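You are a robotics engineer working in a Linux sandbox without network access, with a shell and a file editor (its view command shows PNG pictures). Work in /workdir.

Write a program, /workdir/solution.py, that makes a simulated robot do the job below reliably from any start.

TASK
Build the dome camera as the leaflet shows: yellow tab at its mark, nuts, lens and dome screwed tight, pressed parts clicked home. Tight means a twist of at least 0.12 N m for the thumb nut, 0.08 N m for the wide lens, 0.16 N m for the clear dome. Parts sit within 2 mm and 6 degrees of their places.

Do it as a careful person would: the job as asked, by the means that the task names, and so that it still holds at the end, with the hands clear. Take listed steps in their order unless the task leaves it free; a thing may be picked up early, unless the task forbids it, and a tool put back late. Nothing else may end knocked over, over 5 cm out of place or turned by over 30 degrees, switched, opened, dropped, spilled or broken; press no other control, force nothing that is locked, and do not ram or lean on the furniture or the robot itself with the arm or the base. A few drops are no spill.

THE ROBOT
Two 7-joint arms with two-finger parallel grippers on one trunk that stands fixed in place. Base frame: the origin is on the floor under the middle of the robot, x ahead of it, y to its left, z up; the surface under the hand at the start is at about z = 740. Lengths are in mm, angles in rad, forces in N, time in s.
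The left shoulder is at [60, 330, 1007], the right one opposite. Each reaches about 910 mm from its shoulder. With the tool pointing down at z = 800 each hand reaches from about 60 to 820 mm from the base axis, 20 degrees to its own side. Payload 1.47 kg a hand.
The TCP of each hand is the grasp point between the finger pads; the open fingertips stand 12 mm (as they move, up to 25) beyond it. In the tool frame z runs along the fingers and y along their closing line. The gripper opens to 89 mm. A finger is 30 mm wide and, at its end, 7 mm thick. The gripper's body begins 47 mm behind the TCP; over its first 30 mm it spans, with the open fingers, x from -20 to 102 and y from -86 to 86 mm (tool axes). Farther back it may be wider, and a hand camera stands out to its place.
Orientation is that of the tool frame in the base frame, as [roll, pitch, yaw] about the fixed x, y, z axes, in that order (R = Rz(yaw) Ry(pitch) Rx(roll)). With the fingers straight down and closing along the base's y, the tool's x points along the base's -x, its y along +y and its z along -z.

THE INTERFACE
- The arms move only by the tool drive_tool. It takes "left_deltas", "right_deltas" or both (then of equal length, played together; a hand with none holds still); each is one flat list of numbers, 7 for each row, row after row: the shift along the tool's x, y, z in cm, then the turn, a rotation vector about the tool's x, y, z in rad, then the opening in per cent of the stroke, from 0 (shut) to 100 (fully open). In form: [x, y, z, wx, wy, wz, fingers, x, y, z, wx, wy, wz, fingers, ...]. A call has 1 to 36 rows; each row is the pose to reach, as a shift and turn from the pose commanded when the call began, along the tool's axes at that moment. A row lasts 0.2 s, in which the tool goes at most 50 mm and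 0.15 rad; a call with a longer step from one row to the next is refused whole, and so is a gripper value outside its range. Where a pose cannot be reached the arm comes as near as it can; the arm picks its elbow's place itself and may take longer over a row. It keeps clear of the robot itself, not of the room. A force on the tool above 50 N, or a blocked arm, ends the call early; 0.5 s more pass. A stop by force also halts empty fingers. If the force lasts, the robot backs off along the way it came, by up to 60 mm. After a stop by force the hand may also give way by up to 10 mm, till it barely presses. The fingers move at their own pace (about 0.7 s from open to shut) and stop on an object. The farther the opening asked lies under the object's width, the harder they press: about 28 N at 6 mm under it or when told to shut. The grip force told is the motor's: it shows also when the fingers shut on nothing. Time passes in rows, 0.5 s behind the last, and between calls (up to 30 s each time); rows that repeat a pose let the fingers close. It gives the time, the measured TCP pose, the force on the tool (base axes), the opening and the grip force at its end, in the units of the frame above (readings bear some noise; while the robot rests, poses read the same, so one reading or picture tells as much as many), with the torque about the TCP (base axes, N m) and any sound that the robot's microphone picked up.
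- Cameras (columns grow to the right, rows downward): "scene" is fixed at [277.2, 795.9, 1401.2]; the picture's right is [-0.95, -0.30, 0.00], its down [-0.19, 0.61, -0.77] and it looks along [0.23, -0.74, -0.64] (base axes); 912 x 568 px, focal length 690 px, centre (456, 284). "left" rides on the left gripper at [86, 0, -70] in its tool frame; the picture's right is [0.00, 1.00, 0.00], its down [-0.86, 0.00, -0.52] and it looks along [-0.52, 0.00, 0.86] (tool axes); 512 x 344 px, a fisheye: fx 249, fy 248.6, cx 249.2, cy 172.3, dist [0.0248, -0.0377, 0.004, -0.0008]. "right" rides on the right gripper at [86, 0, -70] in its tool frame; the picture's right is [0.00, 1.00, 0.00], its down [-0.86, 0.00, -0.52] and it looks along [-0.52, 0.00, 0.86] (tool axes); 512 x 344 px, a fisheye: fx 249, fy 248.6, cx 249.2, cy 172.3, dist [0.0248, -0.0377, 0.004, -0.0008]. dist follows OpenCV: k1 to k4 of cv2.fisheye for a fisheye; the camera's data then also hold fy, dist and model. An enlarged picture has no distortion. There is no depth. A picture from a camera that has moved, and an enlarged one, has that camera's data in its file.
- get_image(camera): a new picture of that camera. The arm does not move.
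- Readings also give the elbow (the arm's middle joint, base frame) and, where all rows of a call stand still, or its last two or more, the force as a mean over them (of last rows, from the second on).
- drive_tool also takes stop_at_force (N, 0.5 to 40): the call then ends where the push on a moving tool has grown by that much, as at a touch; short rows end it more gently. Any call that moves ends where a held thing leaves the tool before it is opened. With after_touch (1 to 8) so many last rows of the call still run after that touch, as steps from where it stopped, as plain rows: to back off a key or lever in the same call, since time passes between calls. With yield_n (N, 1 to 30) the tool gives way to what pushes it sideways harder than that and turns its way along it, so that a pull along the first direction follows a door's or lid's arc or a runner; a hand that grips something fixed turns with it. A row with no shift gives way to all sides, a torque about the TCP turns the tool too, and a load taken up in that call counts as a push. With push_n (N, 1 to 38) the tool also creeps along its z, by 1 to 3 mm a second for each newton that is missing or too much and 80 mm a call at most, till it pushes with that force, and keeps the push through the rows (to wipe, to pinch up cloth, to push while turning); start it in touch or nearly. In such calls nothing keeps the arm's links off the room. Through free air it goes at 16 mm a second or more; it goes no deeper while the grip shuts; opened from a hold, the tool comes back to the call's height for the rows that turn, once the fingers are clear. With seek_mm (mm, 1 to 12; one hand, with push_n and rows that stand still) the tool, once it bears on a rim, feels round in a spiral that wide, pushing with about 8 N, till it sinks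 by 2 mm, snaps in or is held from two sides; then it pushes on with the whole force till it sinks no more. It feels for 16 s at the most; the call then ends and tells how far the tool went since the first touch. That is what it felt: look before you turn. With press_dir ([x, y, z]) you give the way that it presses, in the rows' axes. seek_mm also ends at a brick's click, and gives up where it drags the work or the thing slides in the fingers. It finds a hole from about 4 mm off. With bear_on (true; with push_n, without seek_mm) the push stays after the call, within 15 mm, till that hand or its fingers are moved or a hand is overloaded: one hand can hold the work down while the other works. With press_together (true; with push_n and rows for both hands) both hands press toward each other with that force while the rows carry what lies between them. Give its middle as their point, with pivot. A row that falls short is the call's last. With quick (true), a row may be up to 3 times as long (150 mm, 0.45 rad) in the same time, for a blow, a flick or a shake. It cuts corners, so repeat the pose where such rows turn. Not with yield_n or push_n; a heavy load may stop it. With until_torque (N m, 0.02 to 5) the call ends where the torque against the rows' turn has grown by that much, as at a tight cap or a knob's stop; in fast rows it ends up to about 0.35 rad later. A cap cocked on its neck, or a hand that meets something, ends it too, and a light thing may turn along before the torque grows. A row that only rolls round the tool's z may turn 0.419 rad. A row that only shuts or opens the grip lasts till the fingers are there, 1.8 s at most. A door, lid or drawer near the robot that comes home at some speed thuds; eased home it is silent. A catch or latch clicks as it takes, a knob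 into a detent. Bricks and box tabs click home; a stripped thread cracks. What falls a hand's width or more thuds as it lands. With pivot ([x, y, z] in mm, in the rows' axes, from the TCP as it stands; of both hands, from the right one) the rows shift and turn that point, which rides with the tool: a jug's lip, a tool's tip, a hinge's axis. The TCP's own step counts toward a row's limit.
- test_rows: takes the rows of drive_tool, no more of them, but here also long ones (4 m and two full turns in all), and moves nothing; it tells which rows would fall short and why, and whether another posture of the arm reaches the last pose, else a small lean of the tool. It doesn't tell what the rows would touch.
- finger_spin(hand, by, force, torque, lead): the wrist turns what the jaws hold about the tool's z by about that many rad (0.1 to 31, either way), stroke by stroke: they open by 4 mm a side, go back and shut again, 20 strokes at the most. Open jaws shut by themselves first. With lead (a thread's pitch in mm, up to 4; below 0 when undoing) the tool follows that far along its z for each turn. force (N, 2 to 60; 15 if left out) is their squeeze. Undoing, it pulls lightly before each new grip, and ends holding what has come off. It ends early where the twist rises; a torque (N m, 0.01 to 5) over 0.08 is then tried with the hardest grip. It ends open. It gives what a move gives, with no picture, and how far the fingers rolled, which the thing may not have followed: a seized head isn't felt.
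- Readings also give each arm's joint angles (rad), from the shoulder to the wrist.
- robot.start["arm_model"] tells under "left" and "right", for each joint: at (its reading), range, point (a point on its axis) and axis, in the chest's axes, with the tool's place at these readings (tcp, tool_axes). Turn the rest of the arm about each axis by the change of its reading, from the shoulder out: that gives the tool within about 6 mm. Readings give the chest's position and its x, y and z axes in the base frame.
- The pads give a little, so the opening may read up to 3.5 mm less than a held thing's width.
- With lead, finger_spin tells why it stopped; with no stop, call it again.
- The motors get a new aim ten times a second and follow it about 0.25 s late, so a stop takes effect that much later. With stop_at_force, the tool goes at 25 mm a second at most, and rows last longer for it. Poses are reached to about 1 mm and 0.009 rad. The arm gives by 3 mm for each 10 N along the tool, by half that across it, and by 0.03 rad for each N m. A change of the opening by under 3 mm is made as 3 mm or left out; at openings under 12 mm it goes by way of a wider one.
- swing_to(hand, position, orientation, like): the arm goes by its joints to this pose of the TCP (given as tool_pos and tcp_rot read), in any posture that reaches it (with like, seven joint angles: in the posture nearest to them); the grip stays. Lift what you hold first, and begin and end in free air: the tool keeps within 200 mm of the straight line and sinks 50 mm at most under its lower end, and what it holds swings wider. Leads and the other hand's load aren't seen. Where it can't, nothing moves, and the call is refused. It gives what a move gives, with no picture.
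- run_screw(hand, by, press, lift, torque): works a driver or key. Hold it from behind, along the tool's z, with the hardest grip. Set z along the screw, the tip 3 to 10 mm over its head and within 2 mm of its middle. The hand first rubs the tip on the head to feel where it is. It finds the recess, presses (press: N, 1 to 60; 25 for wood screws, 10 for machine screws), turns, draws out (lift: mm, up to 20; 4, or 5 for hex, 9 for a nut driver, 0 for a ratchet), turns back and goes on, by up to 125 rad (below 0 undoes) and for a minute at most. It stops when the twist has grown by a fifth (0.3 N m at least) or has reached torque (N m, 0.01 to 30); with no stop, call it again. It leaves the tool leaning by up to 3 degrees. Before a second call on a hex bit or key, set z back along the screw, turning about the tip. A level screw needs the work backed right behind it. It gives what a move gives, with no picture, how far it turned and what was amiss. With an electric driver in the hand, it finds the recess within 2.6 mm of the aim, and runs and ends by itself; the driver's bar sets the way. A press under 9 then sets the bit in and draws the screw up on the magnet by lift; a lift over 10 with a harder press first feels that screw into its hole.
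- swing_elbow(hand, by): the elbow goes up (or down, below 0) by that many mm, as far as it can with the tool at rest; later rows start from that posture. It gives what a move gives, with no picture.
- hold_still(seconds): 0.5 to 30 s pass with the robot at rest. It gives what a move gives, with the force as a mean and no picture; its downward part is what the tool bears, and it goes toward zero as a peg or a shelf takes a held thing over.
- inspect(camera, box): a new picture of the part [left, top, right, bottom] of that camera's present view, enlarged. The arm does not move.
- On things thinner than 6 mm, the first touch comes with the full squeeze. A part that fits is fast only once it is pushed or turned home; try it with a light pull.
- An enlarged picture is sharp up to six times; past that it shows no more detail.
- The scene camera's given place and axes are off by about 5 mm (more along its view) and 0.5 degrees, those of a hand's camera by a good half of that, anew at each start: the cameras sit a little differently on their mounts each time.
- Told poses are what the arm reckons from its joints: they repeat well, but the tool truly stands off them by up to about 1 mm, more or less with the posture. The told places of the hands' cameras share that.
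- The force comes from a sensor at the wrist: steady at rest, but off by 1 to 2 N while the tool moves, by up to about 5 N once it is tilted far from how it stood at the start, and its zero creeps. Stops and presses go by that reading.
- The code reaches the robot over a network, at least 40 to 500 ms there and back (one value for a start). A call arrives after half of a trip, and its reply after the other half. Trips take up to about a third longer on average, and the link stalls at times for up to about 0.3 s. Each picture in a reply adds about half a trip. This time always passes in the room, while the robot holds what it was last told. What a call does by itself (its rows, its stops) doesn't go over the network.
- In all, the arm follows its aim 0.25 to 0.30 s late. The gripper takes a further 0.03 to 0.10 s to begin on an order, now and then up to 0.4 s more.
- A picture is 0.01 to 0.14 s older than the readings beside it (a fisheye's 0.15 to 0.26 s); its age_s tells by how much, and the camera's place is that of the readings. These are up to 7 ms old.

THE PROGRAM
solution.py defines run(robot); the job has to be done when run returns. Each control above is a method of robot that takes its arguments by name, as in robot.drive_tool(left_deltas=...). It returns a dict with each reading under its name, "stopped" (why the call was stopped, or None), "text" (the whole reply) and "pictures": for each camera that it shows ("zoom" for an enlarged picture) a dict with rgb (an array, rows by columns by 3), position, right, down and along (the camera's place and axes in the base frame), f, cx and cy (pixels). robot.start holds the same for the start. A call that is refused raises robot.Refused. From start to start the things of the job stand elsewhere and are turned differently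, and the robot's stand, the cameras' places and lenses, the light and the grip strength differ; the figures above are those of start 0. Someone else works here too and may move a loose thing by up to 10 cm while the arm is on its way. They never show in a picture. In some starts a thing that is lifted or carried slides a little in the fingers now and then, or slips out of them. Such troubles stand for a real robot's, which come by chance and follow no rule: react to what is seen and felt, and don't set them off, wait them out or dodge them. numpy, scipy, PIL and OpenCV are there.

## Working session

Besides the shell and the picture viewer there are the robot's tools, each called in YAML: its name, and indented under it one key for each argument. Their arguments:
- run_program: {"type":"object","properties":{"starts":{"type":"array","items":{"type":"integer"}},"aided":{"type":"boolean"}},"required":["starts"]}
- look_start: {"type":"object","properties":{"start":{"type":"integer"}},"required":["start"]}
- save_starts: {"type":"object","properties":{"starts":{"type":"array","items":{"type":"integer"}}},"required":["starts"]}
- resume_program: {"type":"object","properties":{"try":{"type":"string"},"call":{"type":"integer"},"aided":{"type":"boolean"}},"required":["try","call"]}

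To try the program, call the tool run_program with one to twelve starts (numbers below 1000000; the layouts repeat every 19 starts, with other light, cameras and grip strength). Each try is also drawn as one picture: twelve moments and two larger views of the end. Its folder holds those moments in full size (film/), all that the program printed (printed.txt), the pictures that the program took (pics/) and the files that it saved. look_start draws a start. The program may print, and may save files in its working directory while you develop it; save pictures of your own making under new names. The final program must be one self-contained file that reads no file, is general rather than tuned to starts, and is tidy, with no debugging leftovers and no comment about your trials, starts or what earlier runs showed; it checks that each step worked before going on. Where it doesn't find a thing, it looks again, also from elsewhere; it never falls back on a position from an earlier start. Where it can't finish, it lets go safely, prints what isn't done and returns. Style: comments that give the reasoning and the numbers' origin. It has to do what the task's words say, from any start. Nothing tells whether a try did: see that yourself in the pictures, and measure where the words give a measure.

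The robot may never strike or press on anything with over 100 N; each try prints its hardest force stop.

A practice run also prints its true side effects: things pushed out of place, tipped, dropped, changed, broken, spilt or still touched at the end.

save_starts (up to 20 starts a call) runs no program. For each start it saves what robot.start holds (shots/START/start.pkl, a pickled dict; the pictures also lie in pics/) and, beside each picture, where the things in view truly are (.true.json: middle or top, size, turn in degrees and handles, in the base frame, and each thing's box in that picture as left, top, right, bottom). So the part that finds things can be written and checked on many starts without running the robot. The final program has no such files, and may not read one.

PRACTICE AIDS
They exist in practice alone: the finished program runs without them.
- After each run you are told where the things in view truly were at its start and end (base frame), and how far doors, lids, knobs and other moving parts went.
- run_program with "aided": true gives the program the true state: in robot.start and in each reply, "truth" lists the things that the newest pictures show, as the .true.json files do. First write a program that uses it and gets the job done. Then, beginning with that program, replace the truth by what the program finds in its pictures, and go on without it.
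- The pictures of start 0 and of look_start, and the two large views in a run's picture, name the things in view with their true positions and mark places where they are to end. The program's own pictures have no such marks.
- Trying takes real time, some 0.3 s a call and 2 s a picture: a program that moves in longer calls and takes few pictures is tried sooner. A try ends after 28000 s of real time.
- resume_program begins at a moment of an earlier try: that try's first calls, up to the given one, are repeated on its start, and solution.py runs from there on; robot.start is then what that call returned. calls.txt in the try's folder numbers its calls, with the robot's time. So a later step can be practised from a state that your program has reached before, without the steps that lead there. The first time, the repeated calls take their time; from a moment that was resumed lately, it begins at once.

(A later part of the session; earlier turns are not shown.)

```bash
cd /workdir; ls; for s in 24 25 26 27 28 29 30 31 32 33 34 35; do echo "== $s"; grep -h "DROP\|HUNT\|RESULT\|TROUBLE" runs/044_start$s/trace.txt | cut -c1-200; done
```

```text
__pycache__
ba.py
dev.py
e1.py
e10.py
e11.py
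e12.py
e13.py
e14.py
e15.py
e16.py
e17.py
e18.py
e19.py
e2.py
e20.py
e3.py
e4.py
e5.py
e6.py
e7.py
e8.py
e9.py
ed.py
hunt0.py
lib.py
mk.sh
mock.py
mock2.py
mont.py
p1.py
p2.py
pics
pr.py
rd.py
res.sh
runs
shots
solution.py
src
start0
sv.py
t1.py
t10.py
t11.py
t12.py
t13.py
t14.py
t15.py
t16.py
t17.py
t18.py
t19.py
t2.py
t20.py
t21.py
t22.py
t23.py
t24.py
t25.py
t26.py
t27.py
t28.py
t29.py
t3.py
t30.py
t31.py
t32.py
t33.py
t34.py
t35.py
t36.py
t37.py
t38.py
t39.py
t4.py
t40.py
t41.py
t42.py
t43.py
t44.py
t45.py
t46.py
t5.py
t6.py
t7.py
t8.py
t9.py
tmp
tools.py
tr.py
tv.py
tw.py
xcfg.py
xdev.py
xexp.py
xlog.py
xres.py
== 24
  85  179.2  DROP thumb nut free [410.  90. 748.]
 101  218.5  DROP drying capsule wall [ 565.   -407.24  750.  ]
 114  247.1  DROP infrared ring rim [602.32 227.24 750.  ]
 124  268.1  DROP board rim [328.12 113.33 750.  ]
 229  511.7    HUNT thumb nut  [223, 225, 227, 229] levels [748] at [504.   175.27 753.75] axis [0. 0. 1.] lean 0 sup 0.64 true-fit [-1.    0.73  0.25] tilt 0 cpu 3
 238  537.0    HUNT thumb nut  [232, 234, 236, 238] levels [748] at [425.18 152.49 753.75] axis [0. 0. 1.] lean 0 sup 0.60 true-fit [-1.18  0.51  0.25] tilt 0 cpu 4
 247  563.5    HUNT thumb nut  [241, 243, 245, 247] levels [748] at [404.81  91.56 756.  ] axis [-0.87  0.48  0.07] lean 86 sup 0.60 true-fit [-0.81  0.44 -1.  ] tilt 90 cpu 5
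 272  631.8    HUNT thumb nut  [265, 268, 270, 272] levels [740] at [ 497.83 -120.87  745.75] axis [0. 0. 1.] lean 0 sup 0.67 true-fit [ 0.17 -0.13  0.25] tilt 0 cpu 4
 272  631.8  RESULT thumb nut 3
 281  663.1    HUNT drying capsule  [275, 277, 279, 281] levels [748] at [ 560.62 -401.64  755.24] axis [ 0.99 -0.17  0.04] lean 88 sup 0.66 true-fit [-26.62  70.64  -0.24] tilt 90 cpu 3
 285  677.9      TROUBLE close_on the fingers do not get round the part
 285  677.9  TROUBLE rec the fingers do not get round the part
 288  683.2  RESULT drying capsule 0
 305  722.5    HUNT infrared ring  [292, 297, 301, 305] levels [740] at [604.48 226.85 758.13] axis [0.52 0.   0.85] lean 32 sup 0.68 true-fit [ 0.52  0.15 -0.13] tilt 33 cpu 5
 326  774.3    HUNT infrared ring  [320, 322, 324, 326] levels [748] at [389.72 199.82 755.5 ] axis [0. 0. 1.] lean 0 sup 0.89 true-fit [ 0.28  0.18 -0.5 ] tilt 0 cpu 7
 326  774.3  RESULT infrared ring 1
 336  808.9    HUNT board  [329, 331, 333, 336] levels [748] at [329.34 113.04 768.58] axis [0.12 0.   0.99] lean 7 sup 0.95 true-fit [-0.34 -0.04  0.42] tilt 7 cpu 4
 357  868.7    HUNT board  [351, 353, 355, 357] levels [748] at [370.37 110.09 762.8 ] axis [0. 0. 1.] lean 0 sup 0.94 true-fit [-0.37 -0.09  0.2 ] tilt 0 cpu 3
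 357  868.7  RESULT board 1
== 25
  70  167.2  DROP microphone free [570.  30. 740.]
  85  202.1  DROP spacer sleeve top [535.34 -58.92 740.14]
  96  227.6  DROP wide lens rim [ 541.31 -192.25  750.  ]
 108  252.2  TROUBLE drop the right hand does not reach its place
 175  420.8    HUNT microphone  [169, 171, 173, 175] levels [740] at [655.98  18.56 748.1 ] axis [0.91 0.06 0.4 ] lean 67 sup 0.37 true-fit [-92.98  19.44  -2.1 ] tilt 90 cpu 3
 190  457.3    HUNT microphone  [181, 183, 188, 190] levels [740] at [563.22  38.13 746.15] axis [-0.85  0.52  0.04] lean 88 sup 0.66 true-fit [-0.22 -0.13 -0.15] tilt 90 cpu 9
 217  524.8    HUNT microphone  [208, 210, 215, 217] levels [740] at [570.44   0.77 746.28] axis [-0.88  0.47  0.06] lean 87 sup 0.79 true-fit [-0.44  0.23 -0.28] tilt 90 cpu 4
 247  608.8    HUNT microphone  [238, 240, 242, 247] levels [740] at [487.59  28.26 746.75] axis [0. 0. 1.] lean 0 sup 0.72 true-fit [-0.59 -0.26  0.25] tilt 0 cpu 4
 247  608.8  RESULT microphone 1
 263  648.9    HUNT spacer sleeve  [251, 256, 258, 263] levels [740] at [670.88 -24.18 745.25] axis [0. 0. 1.] lean 0 sup 0.86 true-fit [ 0.12  0.18 -0.25] tilt 0 cpu 3
 276  684.9    HUNT spacer sleeve  [267, 269, 274, 276] levels [740] at [663.22  18.82 745.25] axis [0. 0. 1.] lean 0 sup 0.82 true-fit [-0.22  0.18 -0.25] tilt 0 cpu 3
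 291  721.4    HUNT spacer sleeve  [282, 284, 289, 291] levels [740] at [560.51  54.71 748.18] axis [0.02 0.63 0.77] lean 39 sup 0.26 true-fit [102.49 -35.71  -3.18] tilt 0 cpu 3
 307  759.2    HUNT spacer sleeve  [298, 300, 305, 307] levels [740, 744] at [526.62 -77.39 746.5 ] axis [-0.7  -0.72  0.  ] lean 90 sup 0.68 true-fit [-0.62  0.39  3.5 ] tilt 90 cpu 16
 312  791.1      TROUBLE close_on the fingers do not get round the part
 312  791.1  TROUBLE rec the fingers do not get round the part
 318  803.0  RESULT spacer sleeve 2
 328  826.5    HUNT wide lens  [321, 324, 326, 328] levels [748] at [ 540.67 -196.24  759.67] axis [ 0.   -0.38  0.93] lean 22 sup 0.86 true-fit [-0.67  0.24  0.33] tilt 23 cpu 4
 351  891.5    HUNT wide lens  [342, 344, 346, 351] levels [740] at [578.41  -0.48 746.5 ] axis [0. 0. 1.] lean 0 sup 0.91 true-fit [-0.41 -0.52 -0.5 ] tilt 0 cpu 4
 351  891.5  RESULT wide lens 1
== 26
  72  161.7  DROP drying capsule free [410.  60. 740.]
  86  195.5  DROP microphone wall [544.53 153.9  750.  ]
  93  207.0   TROUBLE pick the left hand does not reach its place
  93  207.0  TROUBLE drop the left hand does not reach its place
 109  240.7  DROP dome liner edge [574.6  -19.59 740.16]
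 218  510.0    HUNT drying capsule  [209, 211, 213, 218] levels [740] at [427.44 -14.49 747.05] axis [ 0.92 -0.39  0.01] lean 90 sup 0.69 true-fit [ 0.56  0.49 -0.05] tilt 90 cpu 3
 243  575.2    HUNT drying capsule  [237, 239, 241, 243] levels [740] at [416.65  23.34 746.5 ] axis [0. 0. 1.] lean 0 sup 0.93 true-fit [-0.65 -0.34  0.5 ] tilt 0 cpu 3
 243  575.2  RESULT drying capsule 1
 256  611.2    HUNT microphone  [250, 252, 254, 256] levels [748] at [ 458.94 -306.75  756.14] axis [ 0.91 -0.01  0.41] lean 66 sup 0.31 true-fit [ 78.06 459.75  -2.14] tilt 90 cpu 4
 269  644.0    HUNT microphone  [260, 262, 264, 269] levels [740, 748] at [536.87 153.43 754.13] axis [-1.   -0.06  0.04] lean 88 sup 0.70 true-fit [ 0.13 -0.43 -0.13] tilt 90 cpu 21
 293  714.4    HUNT microphone  [284, 286, 288, 293] levels [740] at [519.85 100.96 746.11] axis [-1.    0.04  0.03] lean 88 sup 0.67 true-fit [ 0.15  0.04 -0.11] tilt 90 cpu 4
 318  782.2    HUNT microphone  [312, 314, 316, 318] levels [740] at [396.68 -53.12 746.75] axis [0. 0. 1.] lean 0 sup 0.72 true-fit [0.32 0.12 0.25] tilt 0 cpu 3
 318  782.2  RESULT microphone 1
 328  815.5    HUNT dome liner  [322, 324, 326, 328] levels [740] at [ 464.44 -674.57  767.95] axis [-0.02  0.76  0.65] lean 50 sup 0.25 true-fit [112.56 654.57  -8.95] tilt 18 cpu 3
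 343  846.9    HUNT dome liner  [331, 336, 338, 343] levels [740, 744] at [577.11 -20.35 759.23] axis [ 0.27 -0.12  0.96] lean 17 sup 0.74 true-fit [-0.11  0.35 -0.23] tilt 18 cpu 19
 362  912.9    HUNT dome liner  [356, 358, 360, 362] levels [740] at [389.82  80.53 752.  ] axis [0. 0. 1.] lean 0 sup 0.73 true-fit [-0.82 -0.53  0.  ] tilt 0 cpu 4
 362  912.9  RESULT dome liner 1
== 27
  83  203.8  DROP night module free [420. 150. 740.]
  95  230.9  TROUBLE drop the left hand does not reach its place
 113  277.2  DROP clear dome rim [ 553.52 -342.85  750.  ]
 123  299.6  DROP radio card rim [579.57 481.1  750.  ]
 132  322.9  DROP board edge [632.56  69.39 740.  ]
 228  588.2    HUNT night module  [222, 224, 226, 228] levels [740] at [435.41 144.14 750.  ] axis [0. 0. 1.] lean 0 sup 0.51 true-fit [-0.41 -0.14  0.  ] tilt 0 cpu 3
 228  588.2  RESULT night module 1
 241  628.1    HUNT clear dome  [232, 234, 239, 241] levels [740] at [ 552.73 -349.83  772.73] axis [-0.03 -0.39  0.92] lean 23 sup 0.94 None cpu 3
 263  691.0    HUNT clear dome  [254, 256, 258, 263] levels [748] at [540.26 -89.83 771.  ] axis [0. 0. 1.] lean 0 sup 0.96 None cpu 5
 263  691.0  RESULT clear dome 1
 279  738.2    HUNT radio card  [267, 272, 274, 279] levels [740] at [578.18 482.24 747.  ] axis [0. 0. 1.] lean 0 sup 0.35 true-fit [-1.18  1.76  4.  ] tilt 90 cpu 2
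 294  774.4    HUNT radio card  [285, 287, 292, 294] levels [748, 740] at [578.09 483.63 747.  ] axis [0. 0. 1.] lean 0 sup 0.33 true-fit [-1.09  0.37  4.  ] tilt 90 cpu 14
 309  823.1    HUNT radio card flat [300, 302, 307, 309] levels [740] at [660.05  85.65 743.3 ] axis [0. 0. 1.] lean 0 sup 0.38 true-fit [-83.05 398.35   7.7 ] tilt 90 cpu 3
 325  863.0    HUNT radio card  [316, 318, 320, 325] levels [748, 740] at [ 743.88 -235.5   755.  ] axis [0. 0. 1.] lean 0 sup 0.39 true-fit [-166.88  719.5    -4.  ] tilt 90 cpu 6
 340  905.0    HUNT radio card  [331, 333, 338, 340] levels [740] at [ 554.62 -654.56  747.  ] axis [0. 0. 1.] lean 0 sup 0.37 true-fit [  22.38 1138.56    4.  ] tilt 90 cpu 3
 355  942.2    HUNT radio card flat [346, 348, 353, 355] levels [740] at [ 484.81 -641.74  743.3 ] axis [0. 0. 1.] lean 0 sup 0.36 true-fit [  92.19 1125.74    7.7 ] tilt 90 cpu 3
 355  942.2  RESULT radio card 0
 369  982.9    HUNT board  [360, 362, 364, 369] levels [740, 744] at [634.15  71.07 769.94] axis [0.29 0.17 0.94] lean 20 sup 0.95 true-fit [-0.15 -0.07  0.06] tilt 20 cpu 23
 397 1069.4    HUNT board  [390, 392, 394, 397] levels [740] at [420.22 -40.6  763.59] axis [-0.19  0.02  0.98] lean 11 sup 0.89 true-fit [-0.22 -0.4   0.41] tilt 11 cpu 4
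 421 1135.4    HUNT board  [414, 416, 418, 421] levels [740] at [420.11 -40.76 763.54] axis [-0.19  0.02  0.98] lean 11 sup 0.88 true-fit [-0.11 -0.24  0.46] tilt 11 cpu 4
 447 1198.6    HUNT board  [438, 440, 445, 447] levels [740, 744] at [616.27  48.7  786.07] axis [ 0.66 -0.    0.75] lean 41 sup 0.25 true-fit [-196.27  -88.7   -22.07] tilt 11 cpu 29
 463 1259.5    HUNT board  [454, 456, 458, 463] levels [748, 740] at [ 708.   -253.25  790.08] axis [ 0.56 -0.33  0.76] lean 40 sup 0.33 true-fit [-288.    213.25  -26.08] tilt 11 cpu 29
 477 1318.1    HUNT board  [468, 470, 475, 477] levels [748, 740] at [584.72 511.18 793.96] axis [-0.39 -0.66  0.64] lean 50 sup 0.18 true-fit [-164.72 -551.18  -29.96] tilt 11 cpu 31
 490 1376.5    HUNT board  [481, 483, 485, 490] levels [740] at [ 522.93 -633.71  782.28] axis [0.01 0.65 0.76] lean 41 sup 0.35 true-fit [-102.93  593.71  -18.28] tilt 11 cpu 14
 490 1376.5  RESULT board 0
== 28
 140  293.9  DROP drying capsule top [476.23 -89.6  739.08]
 153  319.9  DROP infrared ring edge [563.   -69.92 739.08]
 158  333.1   TROUBLE pick the left hand does not reach its place
 158  333.1  TROUBLE drop the left hand does not reach its place
 261  579.2    HUNT drying capsule  [255, 257, 259, 261] levels [740, 757] at [467.15 -82.87 763.69] axis [0.9  0.43 0.01] lean 89 sup 0.64 true-fit [-0.15 -0.13  0.31] tilt 90 cpu 19
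 278  634.8    HUNT drying capsule  [272, 274, 276, 278] levels [740] at [ 410.29 -109.27  747.06] axis [-0.85 -0.52  0.01] lean 89 sup 0.72 true-fit [-0.29  0.27 -0.06] tilt 90 cpu 4
 305  704.3    HUNT drying capsule  [299, 301, 303, 305] levels [748] at [485.74 121.56 754.5 ] axis [0. 0. 1.] lean 0 sup 0.85 true-fit [ 0.26 -0.56  0.5 ] tilt 180 cpu 4
 305  704.3  RESULT drying capsule 1
 321  744.0    HUNT infrared ring  [312, 314, 319, 321] levels [740, 757] at [563.47 -71.51 757.88] axis [0.48 0.17 0.86] lean 31 sup 0.67 true-fit [-0.47 -0.49  0.12] tilt 31 cpu 34
 343  824.1    HUNT infrared ring  [334, 336, 338, 343] levels [748] at [529.58  49.88 755.5 ] axis [0. 0. 1.] lean 0 sup 0.86 true-fit [ 0.42  0.12 -0.5 ] tilt 0 cpu 6
 343  824.1  RESULT infrared ring 1
== 29
 147  287.6  DROP microphone top [541.15  48.51 739.82]
 158  310.8  DROP wide lens edge [587.29  66.49 739.82]
 168  329.6  DROP night module rim [437.26 178.28 750.  ]
 269  553.8    HUNT microphone  [260, 262, 267, 269] levels [740, 757] at [542.2   48.71 763.31] axis [0. 0. 1.] lean 0 sup 0.60 true-fit [-0.2   1.29  0.69] tilt 0 cpu 20
 299  630.3    HUNT microphone  [290, 292, 294, 299] levels [740] at [496.96 101.88 746.75] axis [0. 0. 1.] lean 0 sup 0.61 true-fit [0.04 1.12 0.25] tilt 0 cpu 4
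 299  630.3  RESULT microphone 1
 314  666.6    HUNT wide lens  [305, 307, 312, 314] levels [740] at [607.92  95.94 746.5 ] axis [0. 0. 1.] lean 0 sup 0.47 true-fit [ 1.08  1.06 -0.5 ] tilt 180 cpu 4
 329  698.3    HUNT wide lens  [320, 322, 327, 329] levels [740, 757] at [558.3   49.62 753.31] axis [-0.04  0.51  0.86] lean 31 sup 0.29 true-fit [50.7  47.38 -7.31] tilt 180 cpu 24
 338  742.5    HUNT wide lens  [332, 334, 336, 338] levels [740] at [437.86 160.37 754.43] axis [-0.32 -0.54  0.78] lean 39 sup 0.27 true-fit [171.14 -63.37  -8.43] tilt 180 cpu 7
 351  776.0    HUNT wide lens  [342, 344, 346, 351] levels [740] at [ 540.12 -718.54  749.76] axis [-0.16 -0.16  0.97] lean 13 sup 0.51 true-fit [ 68.88 815.54  -3.76] tilt 180 cpu 7
 355  790.6      TROUBLE close_on the fingers do not get round the part
 355  790.6  TROUBLE rec the fingers do not get round the part
 358  796.6  RESULT wide lens 0
 368  822.2    HUNT night module  [362, 364, 366, 368] levels [740] at [438.72 160.22 752.69] axis [-0.44 -0.9   0.02] lean 89 sup 0.57 true-fit [ 0.28  0.78 -0.69] tilt 90 cpu 3
 391  882.8    HUNT night module  [384, 386, 388, 391] levels [740] at [415.93 -44.52 750.  ] axis [0. 0. 1.] lean 0 sup 0.50 true-fit [-0.93 -0.48  0.  ] tilt 0 cpu 3
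 401  908.3    HUNT night module  [395, 397, 399, 401] levels [740, 748] at [457.92 184.29 755.64] axis [-0.05 -0.9   0.44] lean 64 sup 0.33 true-fit [ -42.92 -229.29   -5.64] tilt 0 cpu 18
 410  944.2    HUNT night module  [404, 406, 408, 410] levels [740] at [428.49 177.   753.21] axis [-0.05 -1.    0.07] lean 86 sup 0.27 true-fit [ -13.49 -222.     -3.21] tilt 0 cpu 4
 425  976.4    HUNT night module  [416, 418, 423, 425] levels [740] at [609.07  96.21 754.97] axis [0.31 0.41 0.86] lean 31 sup 0.43 true-fit [-194.07 -141.21   -4.97] tilt 0 cpu 4
 438 1007.4    HUNT night module  [432, 434, 436, 438] levels [740] at [ 385.8  -695.77  753.22] axis [ 0.28 -0.1   0.96] lean 17 sup 0.53 true-fit [ 29.2  650.77  -3.22] tilt 0 cpu 3
 442 1020.4      TROUBLE close_on the fingers do not get round the part
 442 1020.4  TROUBLE rec the fingers do not get round the part
 445 1026.0  RESULT night module 0
== 30
  71  159.4  DROP thumb nut free [350. 150. 740.]
  79  177.5   TROUBLE pick the right hand does not reach its place
  79  177.5  TROUBLE drop the right hand does not reach its place
  91  203.8  DROP infrared ring rim [585.6  173.68 750.  ]
 100  228.2  DROP board rim [415.8  -38.71 750.  ]
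 151  360.4    HUNT thumb nut  [145, 147, 149, 151] levels [748] at [429.34 372.49 753.75] axis [0. 0. 1.] lean 0 sup 0.65 true-fit [-1.34 -0.49  0.25] tilt 0 cpu 4
 166  396.0    HUNT thumb nut  [157, 159, 161, 166] levels [740] at [519.52 174.58 745.75] axis [0. 0. 1.] lean 0 sup 0.67 true-fit [-0.52  0.42  0.25] tilt 0 cpu 4
 176  425.1    HUNT thumb nut  [169, 171, 174, 176] levels [740] at [349.31 174.93 747.74] axis [-0.81 -0.59  0.02] lean 89 sup 0.63 true-fit [-1.31  0.07 -0.74] tilt 90 cpu 4
 181  445.3      TROUBLE close_on the fingers do not get round the part
 181  445.3  TROUBLE rec the fingers do not get round the part
 184  452.2  RESULT thumb nut 2
 198  480.4    HUNT infrared ring  [186, 191, 193, 198] levels [740] at [585.54 172.46 758.18] axis [-0.01 -0.53  0.85] lean 32 sup 0.68 true-fit [-0.54  0.54 -0.18] tilt 32 cpu 5
 219  534.0    HUNT infrared ring  [213, 215, 217, 219] levels [740] at [399.64  70.36 747.5 ] axis [0. 0. 1.] lean 0 sup 0.85 true-fit [-0.64  0.64 -0.5 ] tilt 0 cpu 7
 219  534.0  RESULT infrared ring 1
 234  577.3    HUNT board  [227, 229, 231, 234] levels [748] at [414.62 -37.47 769.47] axis [ 0.13 -0.07  0.99] lean 8 sup 0.64 true-fit [ 0.38 -0.53  2.53] tilt 0 cpu 4
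 256  643.1    HUNT board  [249, 252, 254, 256] levels [748] at [439.78 -79.71 762.8 ] axis [0. 0. 1.] lean 0 sup 0.96 true-fit [ 0.22 -0.29  0.2 ] tilt 0 cpu 4
 256  643.1  RESULT board 1
== 31
  70  142.1  DROP microphone free [500.  80. 740.]
  85  174.0  DROP spacer sleeve top [620.57   2.19 739.33]
  97  200.2  DROP wide lens rim [ 586.71 -190.69  750.  ]
 106  214.4  DROP housing rim [ 478.44 -308.53  750.  ]
 204  448.7    HUNT microphone  [198, 200, 202, 204] levels [740] at [504.52  79.27 746.75] axis [0. 0. 1.] lean 0 sup 0.63 true-fit [ 1.48 -0.27  0.25] tilt 0 cpu 3
 204  448.7  RESULT microphone 1
 221  490.7    HUNT spacer sleeve  [214, 216, 219, 221] levels [740] at [468.52  -1.25 745.25] axis [0. 0. 1.] lean 0 sup 0.77 true-fit [ 0.48  0.25 -0.25] tilt 0 cpu 3
 234  521.3    HUNT spacer sleeve  [225, 227, 232, 234] levels [748] at [597.65 312.73 753.25] axis [0. 0. 1.] lean 0 sup 0.78 true-fit [ 0.35 -0.73 -0.25] tilt 0 cpu 3
 247  549.8    HUNT spacer sleeve  [238, 240, 245, 247] levels [740, 743] at [621.07   1.07 745.25] axis [0. 0. 1.] lean 0 sup 0.77 true-fit [-0.07 -0.07  3.75] tilt 0 cpu 21
 247  549.8  RESULT spacer sleeve 3
 262  604.3    HUNT wide lens  [253, 255, 260, 262] levels [748] at [ 586.56 -195.25  759.93] axis [ 0.   -0.4   0.92] lean 23 sup 0.83 true-fit [0.44 0.25 0.07] tilt 24 cpu 4
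 283  655.2    HUNT wide lens  [277, 279, 281, 283] levels [740] at [470.08 -60.24 746.5 ] axis [0. 0. 1.] lean 0 sup 0.92 true-fit [-0.08  0.24 -0.5 ] tilt 0 cpu 5
 283  655.2  RESULT wide lens 1
 292  687.8    HUNT housing  [286, 288, 290, 292] levels [740, 748] at [ 474.11 -307.02  770.82] axis [-0.19  0.03  0.98] lean 11 sup 0.53 None cpu 19
 314  752.3    HUNT housing  [307, 310, 312, 314] levels [740] at [470.35  48.01 765.84] axis [0.  0.1 1. ] lean 6 sup 0.99 None cpu 4
 332  793.2    HUNT housing  [326, 328, 330, 332] levels [740] at [470.17  50.4  760.5 ] axis [0. 0. 1.] lean 0 sup 0.99 None cpu 3
 332  793.2  RESULT housing 1
== 32
  68  141.4  DROP drying capsule free [510.  30. 740.]
  83  174.0  DROP microphone wall [486.2  119.09 750.  ]
  97  207.5  DROP light seal rim [ 471.58 -169.9   750.  ]
 108  229.3  DROP dome liner edge [ 590.19 -112.93  739.76]
 215  468.8    HUNT drying capsule  [206, 208, 213, 215] levels [740] at [509.59  30.21 749.55] axis [-0.59  0.44  0.67] lean 48 sup 0.86 true-fit [ 0.41 -0.21 -0.55] tilt 49 cpu 3
 245  541.5    HUNT drying capsule  [236, 238, 240, 245] levels [740] at [510.13  30.15 746.5 ] axis [0. 0. 1.] lean 0 sup 0.94 true-fit [ 0.87 -0.15  0.5 ] tilt 0 cpu 5
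 245  541.5  RESULT drying capsule 1
 256  572.5    HUNT microphone  [250, 252, 254, 256] levels [748, 740] at [ 448.99 -157.28  747.08] axis [ 0.02 -0.98  0.19] lean 79 sup 0.54 true-fit [ 51.01 289.28   6.92] tilt 90 cpu 5
 260  586.3      TROUBLE close_on the fingers do not get round the part
 260  586.3  TROUBLE rec the fingers do not get round the part
 263  592.1  RESULT microphone 0
 273  617.0    HUNT light seal  [267, 269, 271, 273] levels [748] at [ 471.15 -176.07  758.03] axis [ 0.01 -0.28  0.96] lean 17 sup 0.98 true-fit [ 0.85  0.07 -0.03] tilt 17 cpu 4
 293  667.4    HUNT light seal  [286, 288, 291, 293] levels [740] at [449.53 -99.7  745.  ] axis [0. 0. 1.] lean 0 sup 1.00 true-fit [ 0.47 -0.3   0.  ] tilt 0 cpu 6
 293  667.4  RESULT light seal 1
 308  706.6    HUNT dome liner  [299, 301, 306, 308] levels [740, 743] at [ 594.17 -117.94  757.55] axis [ 0.16 -0.15  0.98] lean 13 sup 0.58 true-fit [-0.17  0.94  0.45] tilt 16 cpu 19
 326  766.2    HUNT dome liner  [320, 322, 324, 326] levels [740] at [449.76 -17.84 752.  ] axis [0. 0. 1.] lean 0 sup 0.80 true-fit [ 0.24 -0.16  0.  ] tilt 0 cpu 4
 326  766.2  RESULT dome liner 1
== 33
  86  207.2  DROP night module free [380.  50. 740.]
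  94  224.4     TROUBLE close_on the fingers do not get round the part
  94  224.4  TROUBLE drop the fingers do not get round the part
 106  251.9  DROP clear dome rim [ 565.93 -424.74  750.  ]
 116  277.0  DROP radio card rim [395.19 257.31 750.  ]
 126  300.7  DROP board edge [590.8   64.85 740.  ]
 220  554.6    HUNT night module  [214, 216, 218, 220] levels [740] at [389.56  38.53 750.  ] axis [0. 0. 1.] lean 0 sup 0.54 true-fit [ 0.44 -0.53  0.  ] tilt 0 cpu 3
 220  554.6  RESULT night module 1
 233  593.7    HUNT clear dome  [224, 226, 228, 233] levels [740] at [ 567.04 -431.23  772.2 ] axis [ 0.06 -0.36  0.93] lean 21 sup 0.92 None cpu 4
 257  655.7    HUNT clear dome  [248, 250, 255, 257] levels [740] at [499.35 -60.71 763.  ] axis [0. 0. 1.] lean 0 sup 0.96 None cpu 5
 257  655.7  RESULT clear dome 1
 270  697.6    HUNT radio card flat [264, 266, 268, 270] levels [740] at [394.03 257.1  743.3 ] axis [0. 0. 1.] lean 0 sup 0.76 true-fit [-0.03 -0.1  -0.3 ] tilt 90 cpu 2
 270  697.6  RESULT radio card 1
 285  736.8    HUNT board  [276, 278, 283, 285] levels [740, 744] at [593.19  61.85 769.14] axis [0.16 0.27 0.95] lean 19 sup 0.75 true-fit [ 1.81  0.15 -0.14] tilt 18 cpu 23
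 307  819.7    HUNT board  [301, 303, 305, 307] levels [740] at [400.29 -51.13 754.8 ] axis [0. 0. 1.] lean 0 sup 0.90 true-fit [ 0.71 -0.87  0.2 ] tilt 0 cpu 5
 307  819.7  RESULT board 1
== 34
 156  324.0  DROP drying capsule top [589.79 -53.61 739.79]
 165  341.3  DROP infrared ring edge [501.27 -65.61 739.79]
 174  362.4  DROP dome liner rim [ 470.85 -517.65  750.  ]
 283  611.4    HUNT drying capsule  [274, 276, 281, 283] levels [740, 756] at [621.1  -43.67 748.46] axis [0.33 0.07 0.94] lean 19 sup 0.87 true-fit [ 0.9  -0.33  0.54] tilt 160 cpu 5
 306  665.5    HUNT drying capsule  [299, 301, 304, 306] levels [740] at [469.59 -19.58 746.5 ] axis [0. 0. 1.] lean 0 sup 0.92 true-fit [ 0.41 -0.42  0.5 ] tilt 180 cpu 4
 306  665.5  RESULT drying capsule 1
 319  701.5    HUNT infrared ring  [312, 314, 317, 319] levels [740, 756] at [499.94 -66.38 757.65] axis [-0.48 -0.13  0.87] lean 30 sup 0.72 true-fit [ 1.06 -0.62  0.35] tilt 30 cpu 34
 340  776.2    HUNT infrared ring  [334, 336, 338, 340] levels [740] at [410.32 -49.82 747.5 ] axis [0. 0. 1.] lean 0 sup 0.78 true-fit [ 0.68 -0.18 -0.5 ] tilt 0 cpu 7
 340  776.2  RESULT infrared ring 1
 350  811.7    HUNT dome liner  [344, 346, 348, 350] levels [740] at [ 471.98 -522.29  762.2 ] axis [ 0.01 -0.43  0.9 ] lean 25 sup 0.64 true-fit [ 0.02  0.29 -1.2 ] tilt 27 cpu 4
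 369  860.8    HUNT dome liner  [363, 365, 367, 369] levels [740] at [348.98 -99.7  752.  ] axis [0. 0. 1.] lean 0 sup 0.67 true-fit [ 1.02 -0.3   0.  ] tilt 0 cpu 4
 369  860.8  RESULT dome liner 1
== 35
  86  186.5      TROUBLE close_on the fingers do not get round the part
```

```bash
cd /workdir; cat src/e20.py 2>/dev/null || cat e20.py; wc -l src/*
```

```text
def rim_place(b,kind,rng,side):
    bench=b.bench; best=[]
    for tray in bench.trays:
        for _ in range(300):
            ax=rng.integers(2); sg=rng.choice([-1,1]); p=np.zeros(3); p[1-ax]=rng.uniform(tray.low[1-ax]+40,tray.high[1-ax]-40); p[ax]=sg*(tray.high[ax]-5+side)
            p=tray.pose.outer(p); p[2]=750
            room=min([apart(p,t.pose.at)-t.kind.radius for t in bench.loose]+[apart(p,bench.work.at)-56])-kind.radius
            reach=min(apart(p,h.shoulder) for h in b.hands)
            best.append((min(room,30)-max(0,reach-560)-max(0,330-reach)-max(0,p[0]-620)+rng.random(),*p))
    return np.array(max(best)[1:])
def drop(b,kind,how,rng):
    bench=b.bench; thing=b.loose(kind)[0]; kind=thing.kind; tilt=0
    free=bench.free_spots(thing,b.hands)
    if how=='free': at=free[rng.integers(40)]; tilt=-1.1; z=at[2]+24
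    elif how=='wall': at=rim_place(b,kind,rng,-(5+kind.radius+2)); tilt=-1.1; z=778
    elif how=='rim': at=rim_place(b,kind,rng,rng.choice([-1,1])*(5+0.55*kind.radius)); z=764
    else:
        r=dict(edge=56+0.2*kind.radius,top=30)[how]; a=rng.uniform(0,7)
        if how=='top': a=bench.work.yaw+rng.choice([-1.57,0.9,2.2]) if bench.stage is BASE else bench.work.yaw+rng.choice([-0.1,3.2,1.0])
        at=bench.work.at+r*level(a); z=bench.work.at[2]+(28 if bench.stage is BASE else 40)
    goals=[Pose.upright((*at[:2],z+30),y) for y in TURNS]
    plan=bench.plan(thing,goals,b.hands,[g for g in GRIPS[kind] if g.held.lean<0.1] or GRIPS[kind]); hand=plan.hand
    b.pick(plan); w=hand.load.width
    if tilt:
        yaw=hand.azimuth(at)+math.pi; b.move_over(hand,Pose(at,tool_axes(yaw)))
        axes=tool_axes(yaw,tilt); tool=Pose(np.array([*at[:2],z])-25*axes[:,2],axes); hand.go(tool.shifted(50*UP)); hand.lower(tool,5)
    else:
        tool=plan.goal.at_height(z)*hand.load.held.inverse(); b.move_over(hand,tool); hand.lower(tool,5)
    b.let_go(hand,w); log('DROP',kind.name,how,at)
    bench.loose.append(Thing(kind,Pose((*at[:2],748)),1))
    return at+(*rng.uniform(-12,12,2),0)
PLANS=[
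 (0,[(NUT,'free'),(CAPSULE,'wall'),(IR_RING,'rim'),(BOARD,'rim')]),
 (0,[(MICROPHONE,'free'),(SLEEVE,'top'),(LENS,'rim'),(HOUSING,'rim')]),
 (0,[(CAPSULE,'free'),(MICROPHONE,'wall'),(SEAL,'rim'),(LINER,'edge')]),
 (0,[(MODULE,'free'),(SLEEVE,'wall'),(DOME,'rim'),(CARD,'rim'),(BOARD,'edge')]),
 (4,[(CAPSULE,'top'),(IR_RING,'edge'),(LINER,'rim')]),
 (4,[(MICROPHONE,'top'),(LENS,'edge'),(MODULE,'rim')]),
]
def run(robot):
    b=Builder(robot); s=int(os.getcwd().split('start')[1]); rng=np.random.default_rng(s); n,todo=PLANS[s%6]
    try:
        b.survey(SLEEVE); b.place_base()
        for step in STEPS[:n]: b.do(step,0)
        at={}
        for kind,how in todo:
            try: at[kind]=drop(b,kind,how,rng)
            except Trouble as e: log('TROUBLE drop',e); b.withdraw()
        b.survey(CARD)
        for kind in at:
            b.bench.drops=[at[kind]]
            try: b.recover(next(st for st in STEPS if st.kind is kind))
            except Trouble as e: log('TROUBLE rec',e); b.withdraw()
            log('RESULT',kind.name,sum(t.kind.part is kind for t in b.bench.loose))
    except Exception as e: log(traceback.format_exc()); print('CRASH',repr(e))
    log('END')
    12 src/a_head.py
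   351 src/b_geom.py
   180 src/c_shapes.py
   340 src/d_hand.py
   249 src/e_find.py
   237 src/f_bench.py
   655 src/g_job.py
  2024 total
```

```bash
cd /workdir; cat src/e_find.py
```

```text
# ----------------------------------------------------------------------------------------------
# Finding the trays, the leaflet and the parts
# ----------------------------------------------------------------------------------------------
TABLE, TRAY_FLOOR, TRAY_RIM, TRAY_WALL = 740.0, 748.0, 757.0, 10.0
LEAFLET_LEAN = math.radians(27)
TURNS = np.arange(24) * math.tau / 24
Thing = namedtuple("Thing", "kind pose score")


def tints_of(rgb):
    """A picture's colours as paints. The table and the trays show the local light, which is taken out."""
    logs = np.log(cv2.GaussianBlur(rgb, (0, 0), 0.7).astype(np.float32) + 12)
    tints = np.stack([logs[..., 0] - logs[..., 1], logs[..., 2] - logs[..., 1], logs.mean(-1)], -1)
    small = tints[::4, ::4]
    red = (small[..., 0] > 0.35) & (abs(small[..., 1]) < 0.25)
    blue = (small[..., 0] < -0.12) & (small[..., 1] > 0.08)
    weight = (red | blue).astype(np.float32)[..., None]
    light = (small - np.where(red[..., None], RED.tint, BLUE.tint)).astype(np.float32) * weight
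    light = cv2.GaussianBlur(light, (0, 0), 12) / (cv2.GaussianBlur(weight, (0, 0), 12)[..., None] + 1e-3)
    return tints - cv2.resize(light, tints.shape[1::-1])


def plane(x_range, y_range, z, pace=1.0):
    x, y = np.meshgrid(np.arange(*x_range, pace), np.arange(*y_range, pace), indexing="ij")
    return np.stack([x, y, np.full_like(x, z)], -1)


def ring_kernel(inner, outer):
    half = math.ceil(outer)
    radius = np.hypot(*np.mgrid[-half:half + 1, -half:half + 1])
    kernel = np.clip(np.minimum(radius - inner if inner else 1, outer - radius) + 0.5, 0, 1)
    return (kernel / kernel.sum()).astype(np.float32)


class Palette:
    """Tells how much places in a picture look like given paints."""

    def __init__(self, view):
        self.view, self.tints, self.maps = view.behind([]), tints_of(view.rgb), {}

    def likeness(self, points, paints):
        for paint in paints:
            if paint not in self.maps:
                self.maps[paint] = paint.likeness(self.tints)
        pixels = np.atleast_2d(self.view.project(points))
        pixels = pixels.reshape(len(pixels), -1, 2).astype(np.float32)
        found = [cv2.remap(self.maps[paint], pixels, None, cv2.INTER_LINEAR) for paint in paints]
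        return np.max(found, 0).reshape(np.shape(points)[:-1])

    def merits(self, kind, poses):
        """How well a part's marks show at each of some poses."""
        return np.mean([self.likeness(np.array([p.outer(points) for p in poses]), [paint]).mean(1)
                        for points, paint in kind.marks], 0)

    def turned(self, kind, pose):
        """The part turned to where its marks show best."""
        poses = [Pose.upright(pose.at, yaw) for yaw in np.radians(np.arange(0, 360, 2))]
        merits = self.merits(kind, poses)
        return poses[np.argmax(np.roll(merits, 2) + merits + np.roll(merits, -2))]

    def clear_around(self, kind, pose):
        """The share of bare ground in a band just outside the part's outline."""
        span = kind.radius + kind.height + 5
        cells = plane((-span, span), (-span, span), 0, span / 30).reshape(-1, 3) + pose.at
        inner, outer = (np.any([d.hides(self.view.eye, cells) for d in kind.drums(pose, m)], 0) for m in (1.2, 3.5))
        band = cells[outer & ~inner & self.view.sees(cells)]
        return self.likeness(band, GROUND).mean() if len(band) else 0.0

    def spots(self, kinds):
        """Places, between the table's and a tray's height, where a kind's rings of colour show."""
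        middle = self.view.on_level(np.array(self.view.rgb.shape[1::-1]) / 2, TABLE)
        cells = plane((-200, 200), (-200, 200), (TABLE + TRAY_FLOOR) / 2) + (*middle[:2], 0)
        seen = self.view.sees(cells).astype(np.float32)

        def share(inner, outer, z, paints):
            kernel = ring_kernel(inner, outer)
            shown = seen * self.view.holds(self.view.project(cells + z * UP))
            found, whole = (cv2.filter2D(a, -1, kernel, borderType=cv2.BORDER_CONSTANT)
                            for a in (shown * self.likeness(cells + z * UP, paints), shown))
            return np.maximum(found, 0) / np.maximum(whole, 0.8)

        for kind in kinds:
            # Seen at a slant, the part's flank reaches out by up to a third of its height.
            edge = kind.radius + 0.3 * kind.height + 1
            colours = np.prod([share(*zone) for zone in kind.zones], 0) ** (1 / len(kind.zones))
            score = colours * share(edge, edge + 3, kind.height / 2, GROUND)
            for _ in range(kind.count + 2):
                row, column = np.unravel_index(score.argmax(), score.shape)
                if score[row, column] < 0.33:
                    break
                yield kind, cells[row, column], colours[row, column]
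                cv2.circle(score, (int(column), int(row)), int(1.8 * kind.radius), 0, -1)

    def things(self, kinds, floor):
        """Candidates for these kinds, scored by their colours, their size and their outline."""
        view = self.view
        for kind, spot, score in self.spots(kinds):
            top = kind.zones[0][2] * UP
            pose = Pose(view.on_level(view.project(spot + top), floor(spot) + top[2]) - top)
            for _ in range(2 if kind.marks else 1):
                pose = self.turned(kind, pose) if kind.marks else pose
                pose = slide_onto(view, kind.shape, pose, 1.5 + 0.15 * kind.radius)
            fit = settle([(view, kind.shape)], pose, (3, 3, 0.3, 1e-3, 1e-3, 0.1 if kind.marks else 1e-3), (1.5, 0.8))
            if kind.marks:
                score *= min(1.0, 0.6 + self.merits(kind, [fit.pose])[0])
            yield Thing(kind, fit.pose, score * self.clear_around(kind, fit.pose) * math.sqrt(fit.support))


def choose(candidates, counts):
    """The best candidates that do not overlap, up to so many of each part. True ones score 0.3 to 0.95."""
    def votes(thing):
        """A wrong kind has a wrong height, so pictures from different sides disagree on its place."""
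        agreeing = sorted(t.score for t in candidates if t.kind is thing.kind and apart(t.pose.at, thing.pose.at) < 3)
        return thing.score + 0.5 * sum(agreeing[-3:-1])

    chosen = []
    for thing in sorted((t for t in candidates if t.score > 0.25), key=votes, reverse=True):
        part = thing.kind.part
        if (sum(t.kind.part is part for t in chosen) < counts[part]
                and all(apart(t.pose.at, thing.pose.at) > t.kind.radius + thing.kind.radius - 6 for t in chosen)):
            chosen.append(thing)
    return chosen


def ways_to_lie(part):
    """(kind, shape, yaw, lean) of the ways in which a part may have come to rest."""
    if part is CARD:
        return [(kind, kind.shape, yaw, 0.0) for kind in (CARD, FLAT_CARD) for yaw in TURNS]
    leans = (0.35, 0.7, 1.05, math.pi / 2) if part.sides else (0.1, 0.2, 0.35, 0.52, 0.7, 0.87)
    ways = [(0.0, 0.0), *[(yaw, lean) for lean in leans for yaw in TURNS[::1 if lean > 1.5 else 2]]]
    return [(part, part.round_shape, yaw, lean) for yaw, lean in ways]


def shade(views, kind, pose, z):
    """The darkest tone on a part's face at its foot (z = 0) or top, in the picture that looks most squarely at it."""
    view = max(views, key=lambda view: unit(pose.inner(view.eye))[2] * (1 if z else -1))
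    points = np.array([circle(0, 0, z, share * kind.radius, 24) for share in (0.2, 0.4, 0.5, 0.6, 0.7)])
    return np.percentile(view.colours(view.project(pose.outer(points))).mean(-1), 5)


def hunt(views, part, spots):
    """Finds a part, however it lies, in pictures from several sides. `spots` holds a row of places for each level.

    The pictures agree to a millimetre only, which would blur a small part's outline; so each may shift by that much.
    """
    def scores(shape, pose, middle, shifts, blur):
        return np.array([edge_score(view, outline(view, shape, pose), view.project(middle + shifts) - view.project(middle),
                                    max(1, round(blur * view.px_per_mm(middle)))) for view in views])

    near, guesses = np.pad(disc(1.2, 0.4), ((0, 0), (0, 1))), []
    for row in spots:
        for kind, shape, yaw, lean in ways_to_lie(part):
            pose = kind.resting(row.mean(0), yaw, lean)
            shifts = row - row.mean(0)
            pose = pose.shifted(shifts[scores(shape, pose, kind.middle(pose), shifts, 0.9).sum(0).argmax()])
            fine = scores(shape, pose, kind.middle(pose), near, 0.3)
            guesses.append((fine.max(1).mean(), kind, shape, pose.shifted(near[fine.argmax(1)].mean(0)), row[0, 2]))
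    found = []
    for _, kind, shape, pose, z in sorted(guesses, key=lambda guess: -guess[0])[:12]:
        pose = settle([(view, shape) for view in views], pose, (3, 3, 3, 0.2, 0.2, 0.2), (1.4, 1, 0.8)).pose
        support = np.mean([settle([(view, shape)], pose, (1, 1, 1, 1e-3, 1e-3, 1e-3)).support for view in views])
        found.append((support, kind, pose, z))
    support, kind, pose, z = max(found, key=lambda fit: fit[0])
    # A plain cylinder fits either way round, but the top is the darker end.
    if len(kind.sides) == 1 and pose.lean > 1.2 and shade(views, kind, pose, kind.height) > shade(views, kind, pose, 0):
        pose = pose * Pose(kind.sides[0][2] * UP, DOWN)
    point = np.array([*kind.middle(pose)[:2], z])
    if pose.lean < 2 / kind.radius or part is CARD:
        return Thing(kind, Pose.upright((*pose.at[:2], z), pose.yaw), support)
    return Thing(kind, kind.resting(point, heading(pose.axes[:, 2]), pose.lean), support)


class Ground:
    """Where a set of pictures shows the bare trays and the bare table."""

    def __init__(self, views):
        self.views, self.masks = views, []
        for view in views:
            tints = tints_of(view.rgb)
            self.masks.append({paint: (paint.likeness(tints) > 0.5).astype(np.uint8) for paint in GROUND})

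    def shows(self, cells, paint):
        found = np.zeros(cells.shape[:2], bool)
        for view, masks in zip(self.views, self.masks):
            found |= cv2.remap(masks[paint], view.project(cells).astype(np.float32), None, cv2.INTER_NEAREST) > 0
        return found

    @staticmethod
    def patches(mask, cells, least_area, width):
        """The points of each large patch in a mask, less its holes and all that is narrower than `width`."""
        pace = np.linalg.norm(cells[1, 0] - cells[0, 0])
        mask = mask.astype(np.uint8)
        cv2.drawContours(mask, cv2.findContours(mask, cv2.RETR_EXTERNAL, cv2.CHAIN_APPROX_SIMPLE)[0], -1, 1, -1)
        mask = cv2.morphologyEx(mask, cv2.MORPH_OPEN, np.ones((int(width / pace) | 1,) * 2, np.uint8))
        count, labels = cv2.connectedComponents(mask)
        return [cells[labels == i] for i in range(1, count) if (labels == i).sum() * pace ** 2 > least_area]

    def trays(self):
        """A tray is red in some picture, and none shows the table through its rim or its foot."""
        cells = plane((200, 900), (-700, 700), TRAY_RIM, 2.0)
        mask = self.shows(cells, RED) & ~self.shows(cells, BLUE) & ~self.shows(cells - (TRAY_RIM - TABLE) * UP, BLUE)
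        trays = []
        for points in self.patches(mask, cells, 150 ** 2, 60):
            middle, size, angle = cv2.minAreaRect(points[:, :2].astype(np.float32))
            half = np.array(size) / 2
            trays.append(Box(Pose.upright((*middle, 0), math.radians(angle)), (*-half, TABLE), (*half, TRAY_RIM)))
        return trays

    def leaflet(self):
        """The leaflet, as a slab that leans back from the straight front edge of a wide patch of paper."""
        cells = plane((550, 950), (-600, 600), TABLE, 2.0)
        seen = np.any([view.sees(cells) for view in self.views], 0)
        for points in self.patches(seen & ~self.shows(cells, RED) & ~self.shows(cells, BLUE), cells, 250 * 20, 16):
            ys = np.unique(points[:, 1])
            xs = np.array([points[points[:, 1] == y, 0].min() for y in ys])
            lines = [np.polyfit(ys[[i, i + 60]], xs[[i, i + 60]], 1) for i in range(0, len(ys) - 60, 5)]
            edge = max((np.flatnonzero(np.abs(np.polyval(line, ys) - xs) < 4) for line in lines), key=len, default=[])
            if len(edge) > 100:
                slope, x = np.polyfit(ys[edge], xs[edge], 1)
                foot = Pose.upright((x, 0, TABLE), -math.atan(slope)) * Pose((0, 0, 0), turn((0, LEAFLET_LEAN, 0)))
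                return [Box(foot, (0, ys[edge[0]] - 15, 0), (150, ys[edge[-1]] + 15, 320))]
        return []

    def strays(self, table, solids):
        """The middles of the patches on the table that are neither bare ground nor a known solid."""
        cells = plane((200, 900), (-700, 700), TRAY_FLOOR + 2, 2.0)
        mask = np.any([view.sees(cells) for view in self.views], 0) & ~self.shows(cells, RED) & ~self.shows(cells, BLUE)
        points = cells[mask]
        mask[mask] = ((np.min([solid.distance(points) for solid in solids], 0) > 7)
                      & [cv2.pointPolygonTest(table, (x, y), True) > 5 for x, y, _ in points])
        return [points.mean(0) for points in self.patches(mask, cells, 50, 4)]

    def table(self):
        """The outline of the table, as far as it is in the pictures."""
        cells = plane((150, 950), (-750, 750), TABLE, 5.0)
        patches = self.patches(self.shows(cells, RED) | self.shows(cells, BLUE), cells, 150 ** 2, 25)
        if not patches:
            raise Trouble("the table is not to be seen")
        return cv2.convexHull(np.concatenate(patches)[:, :2].astype(np.float32))


def tray_walls(tray):
    for axis in (0, 1):
        for end in (tray.low[axis], tray.high[axis] - TRAY_WALL):
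            low, high = list(tray.low), list(tray.high)
            low[axis], high[axis] = end, end + TRAY_WALL
            yield Box(tray.pose, low, high)
```

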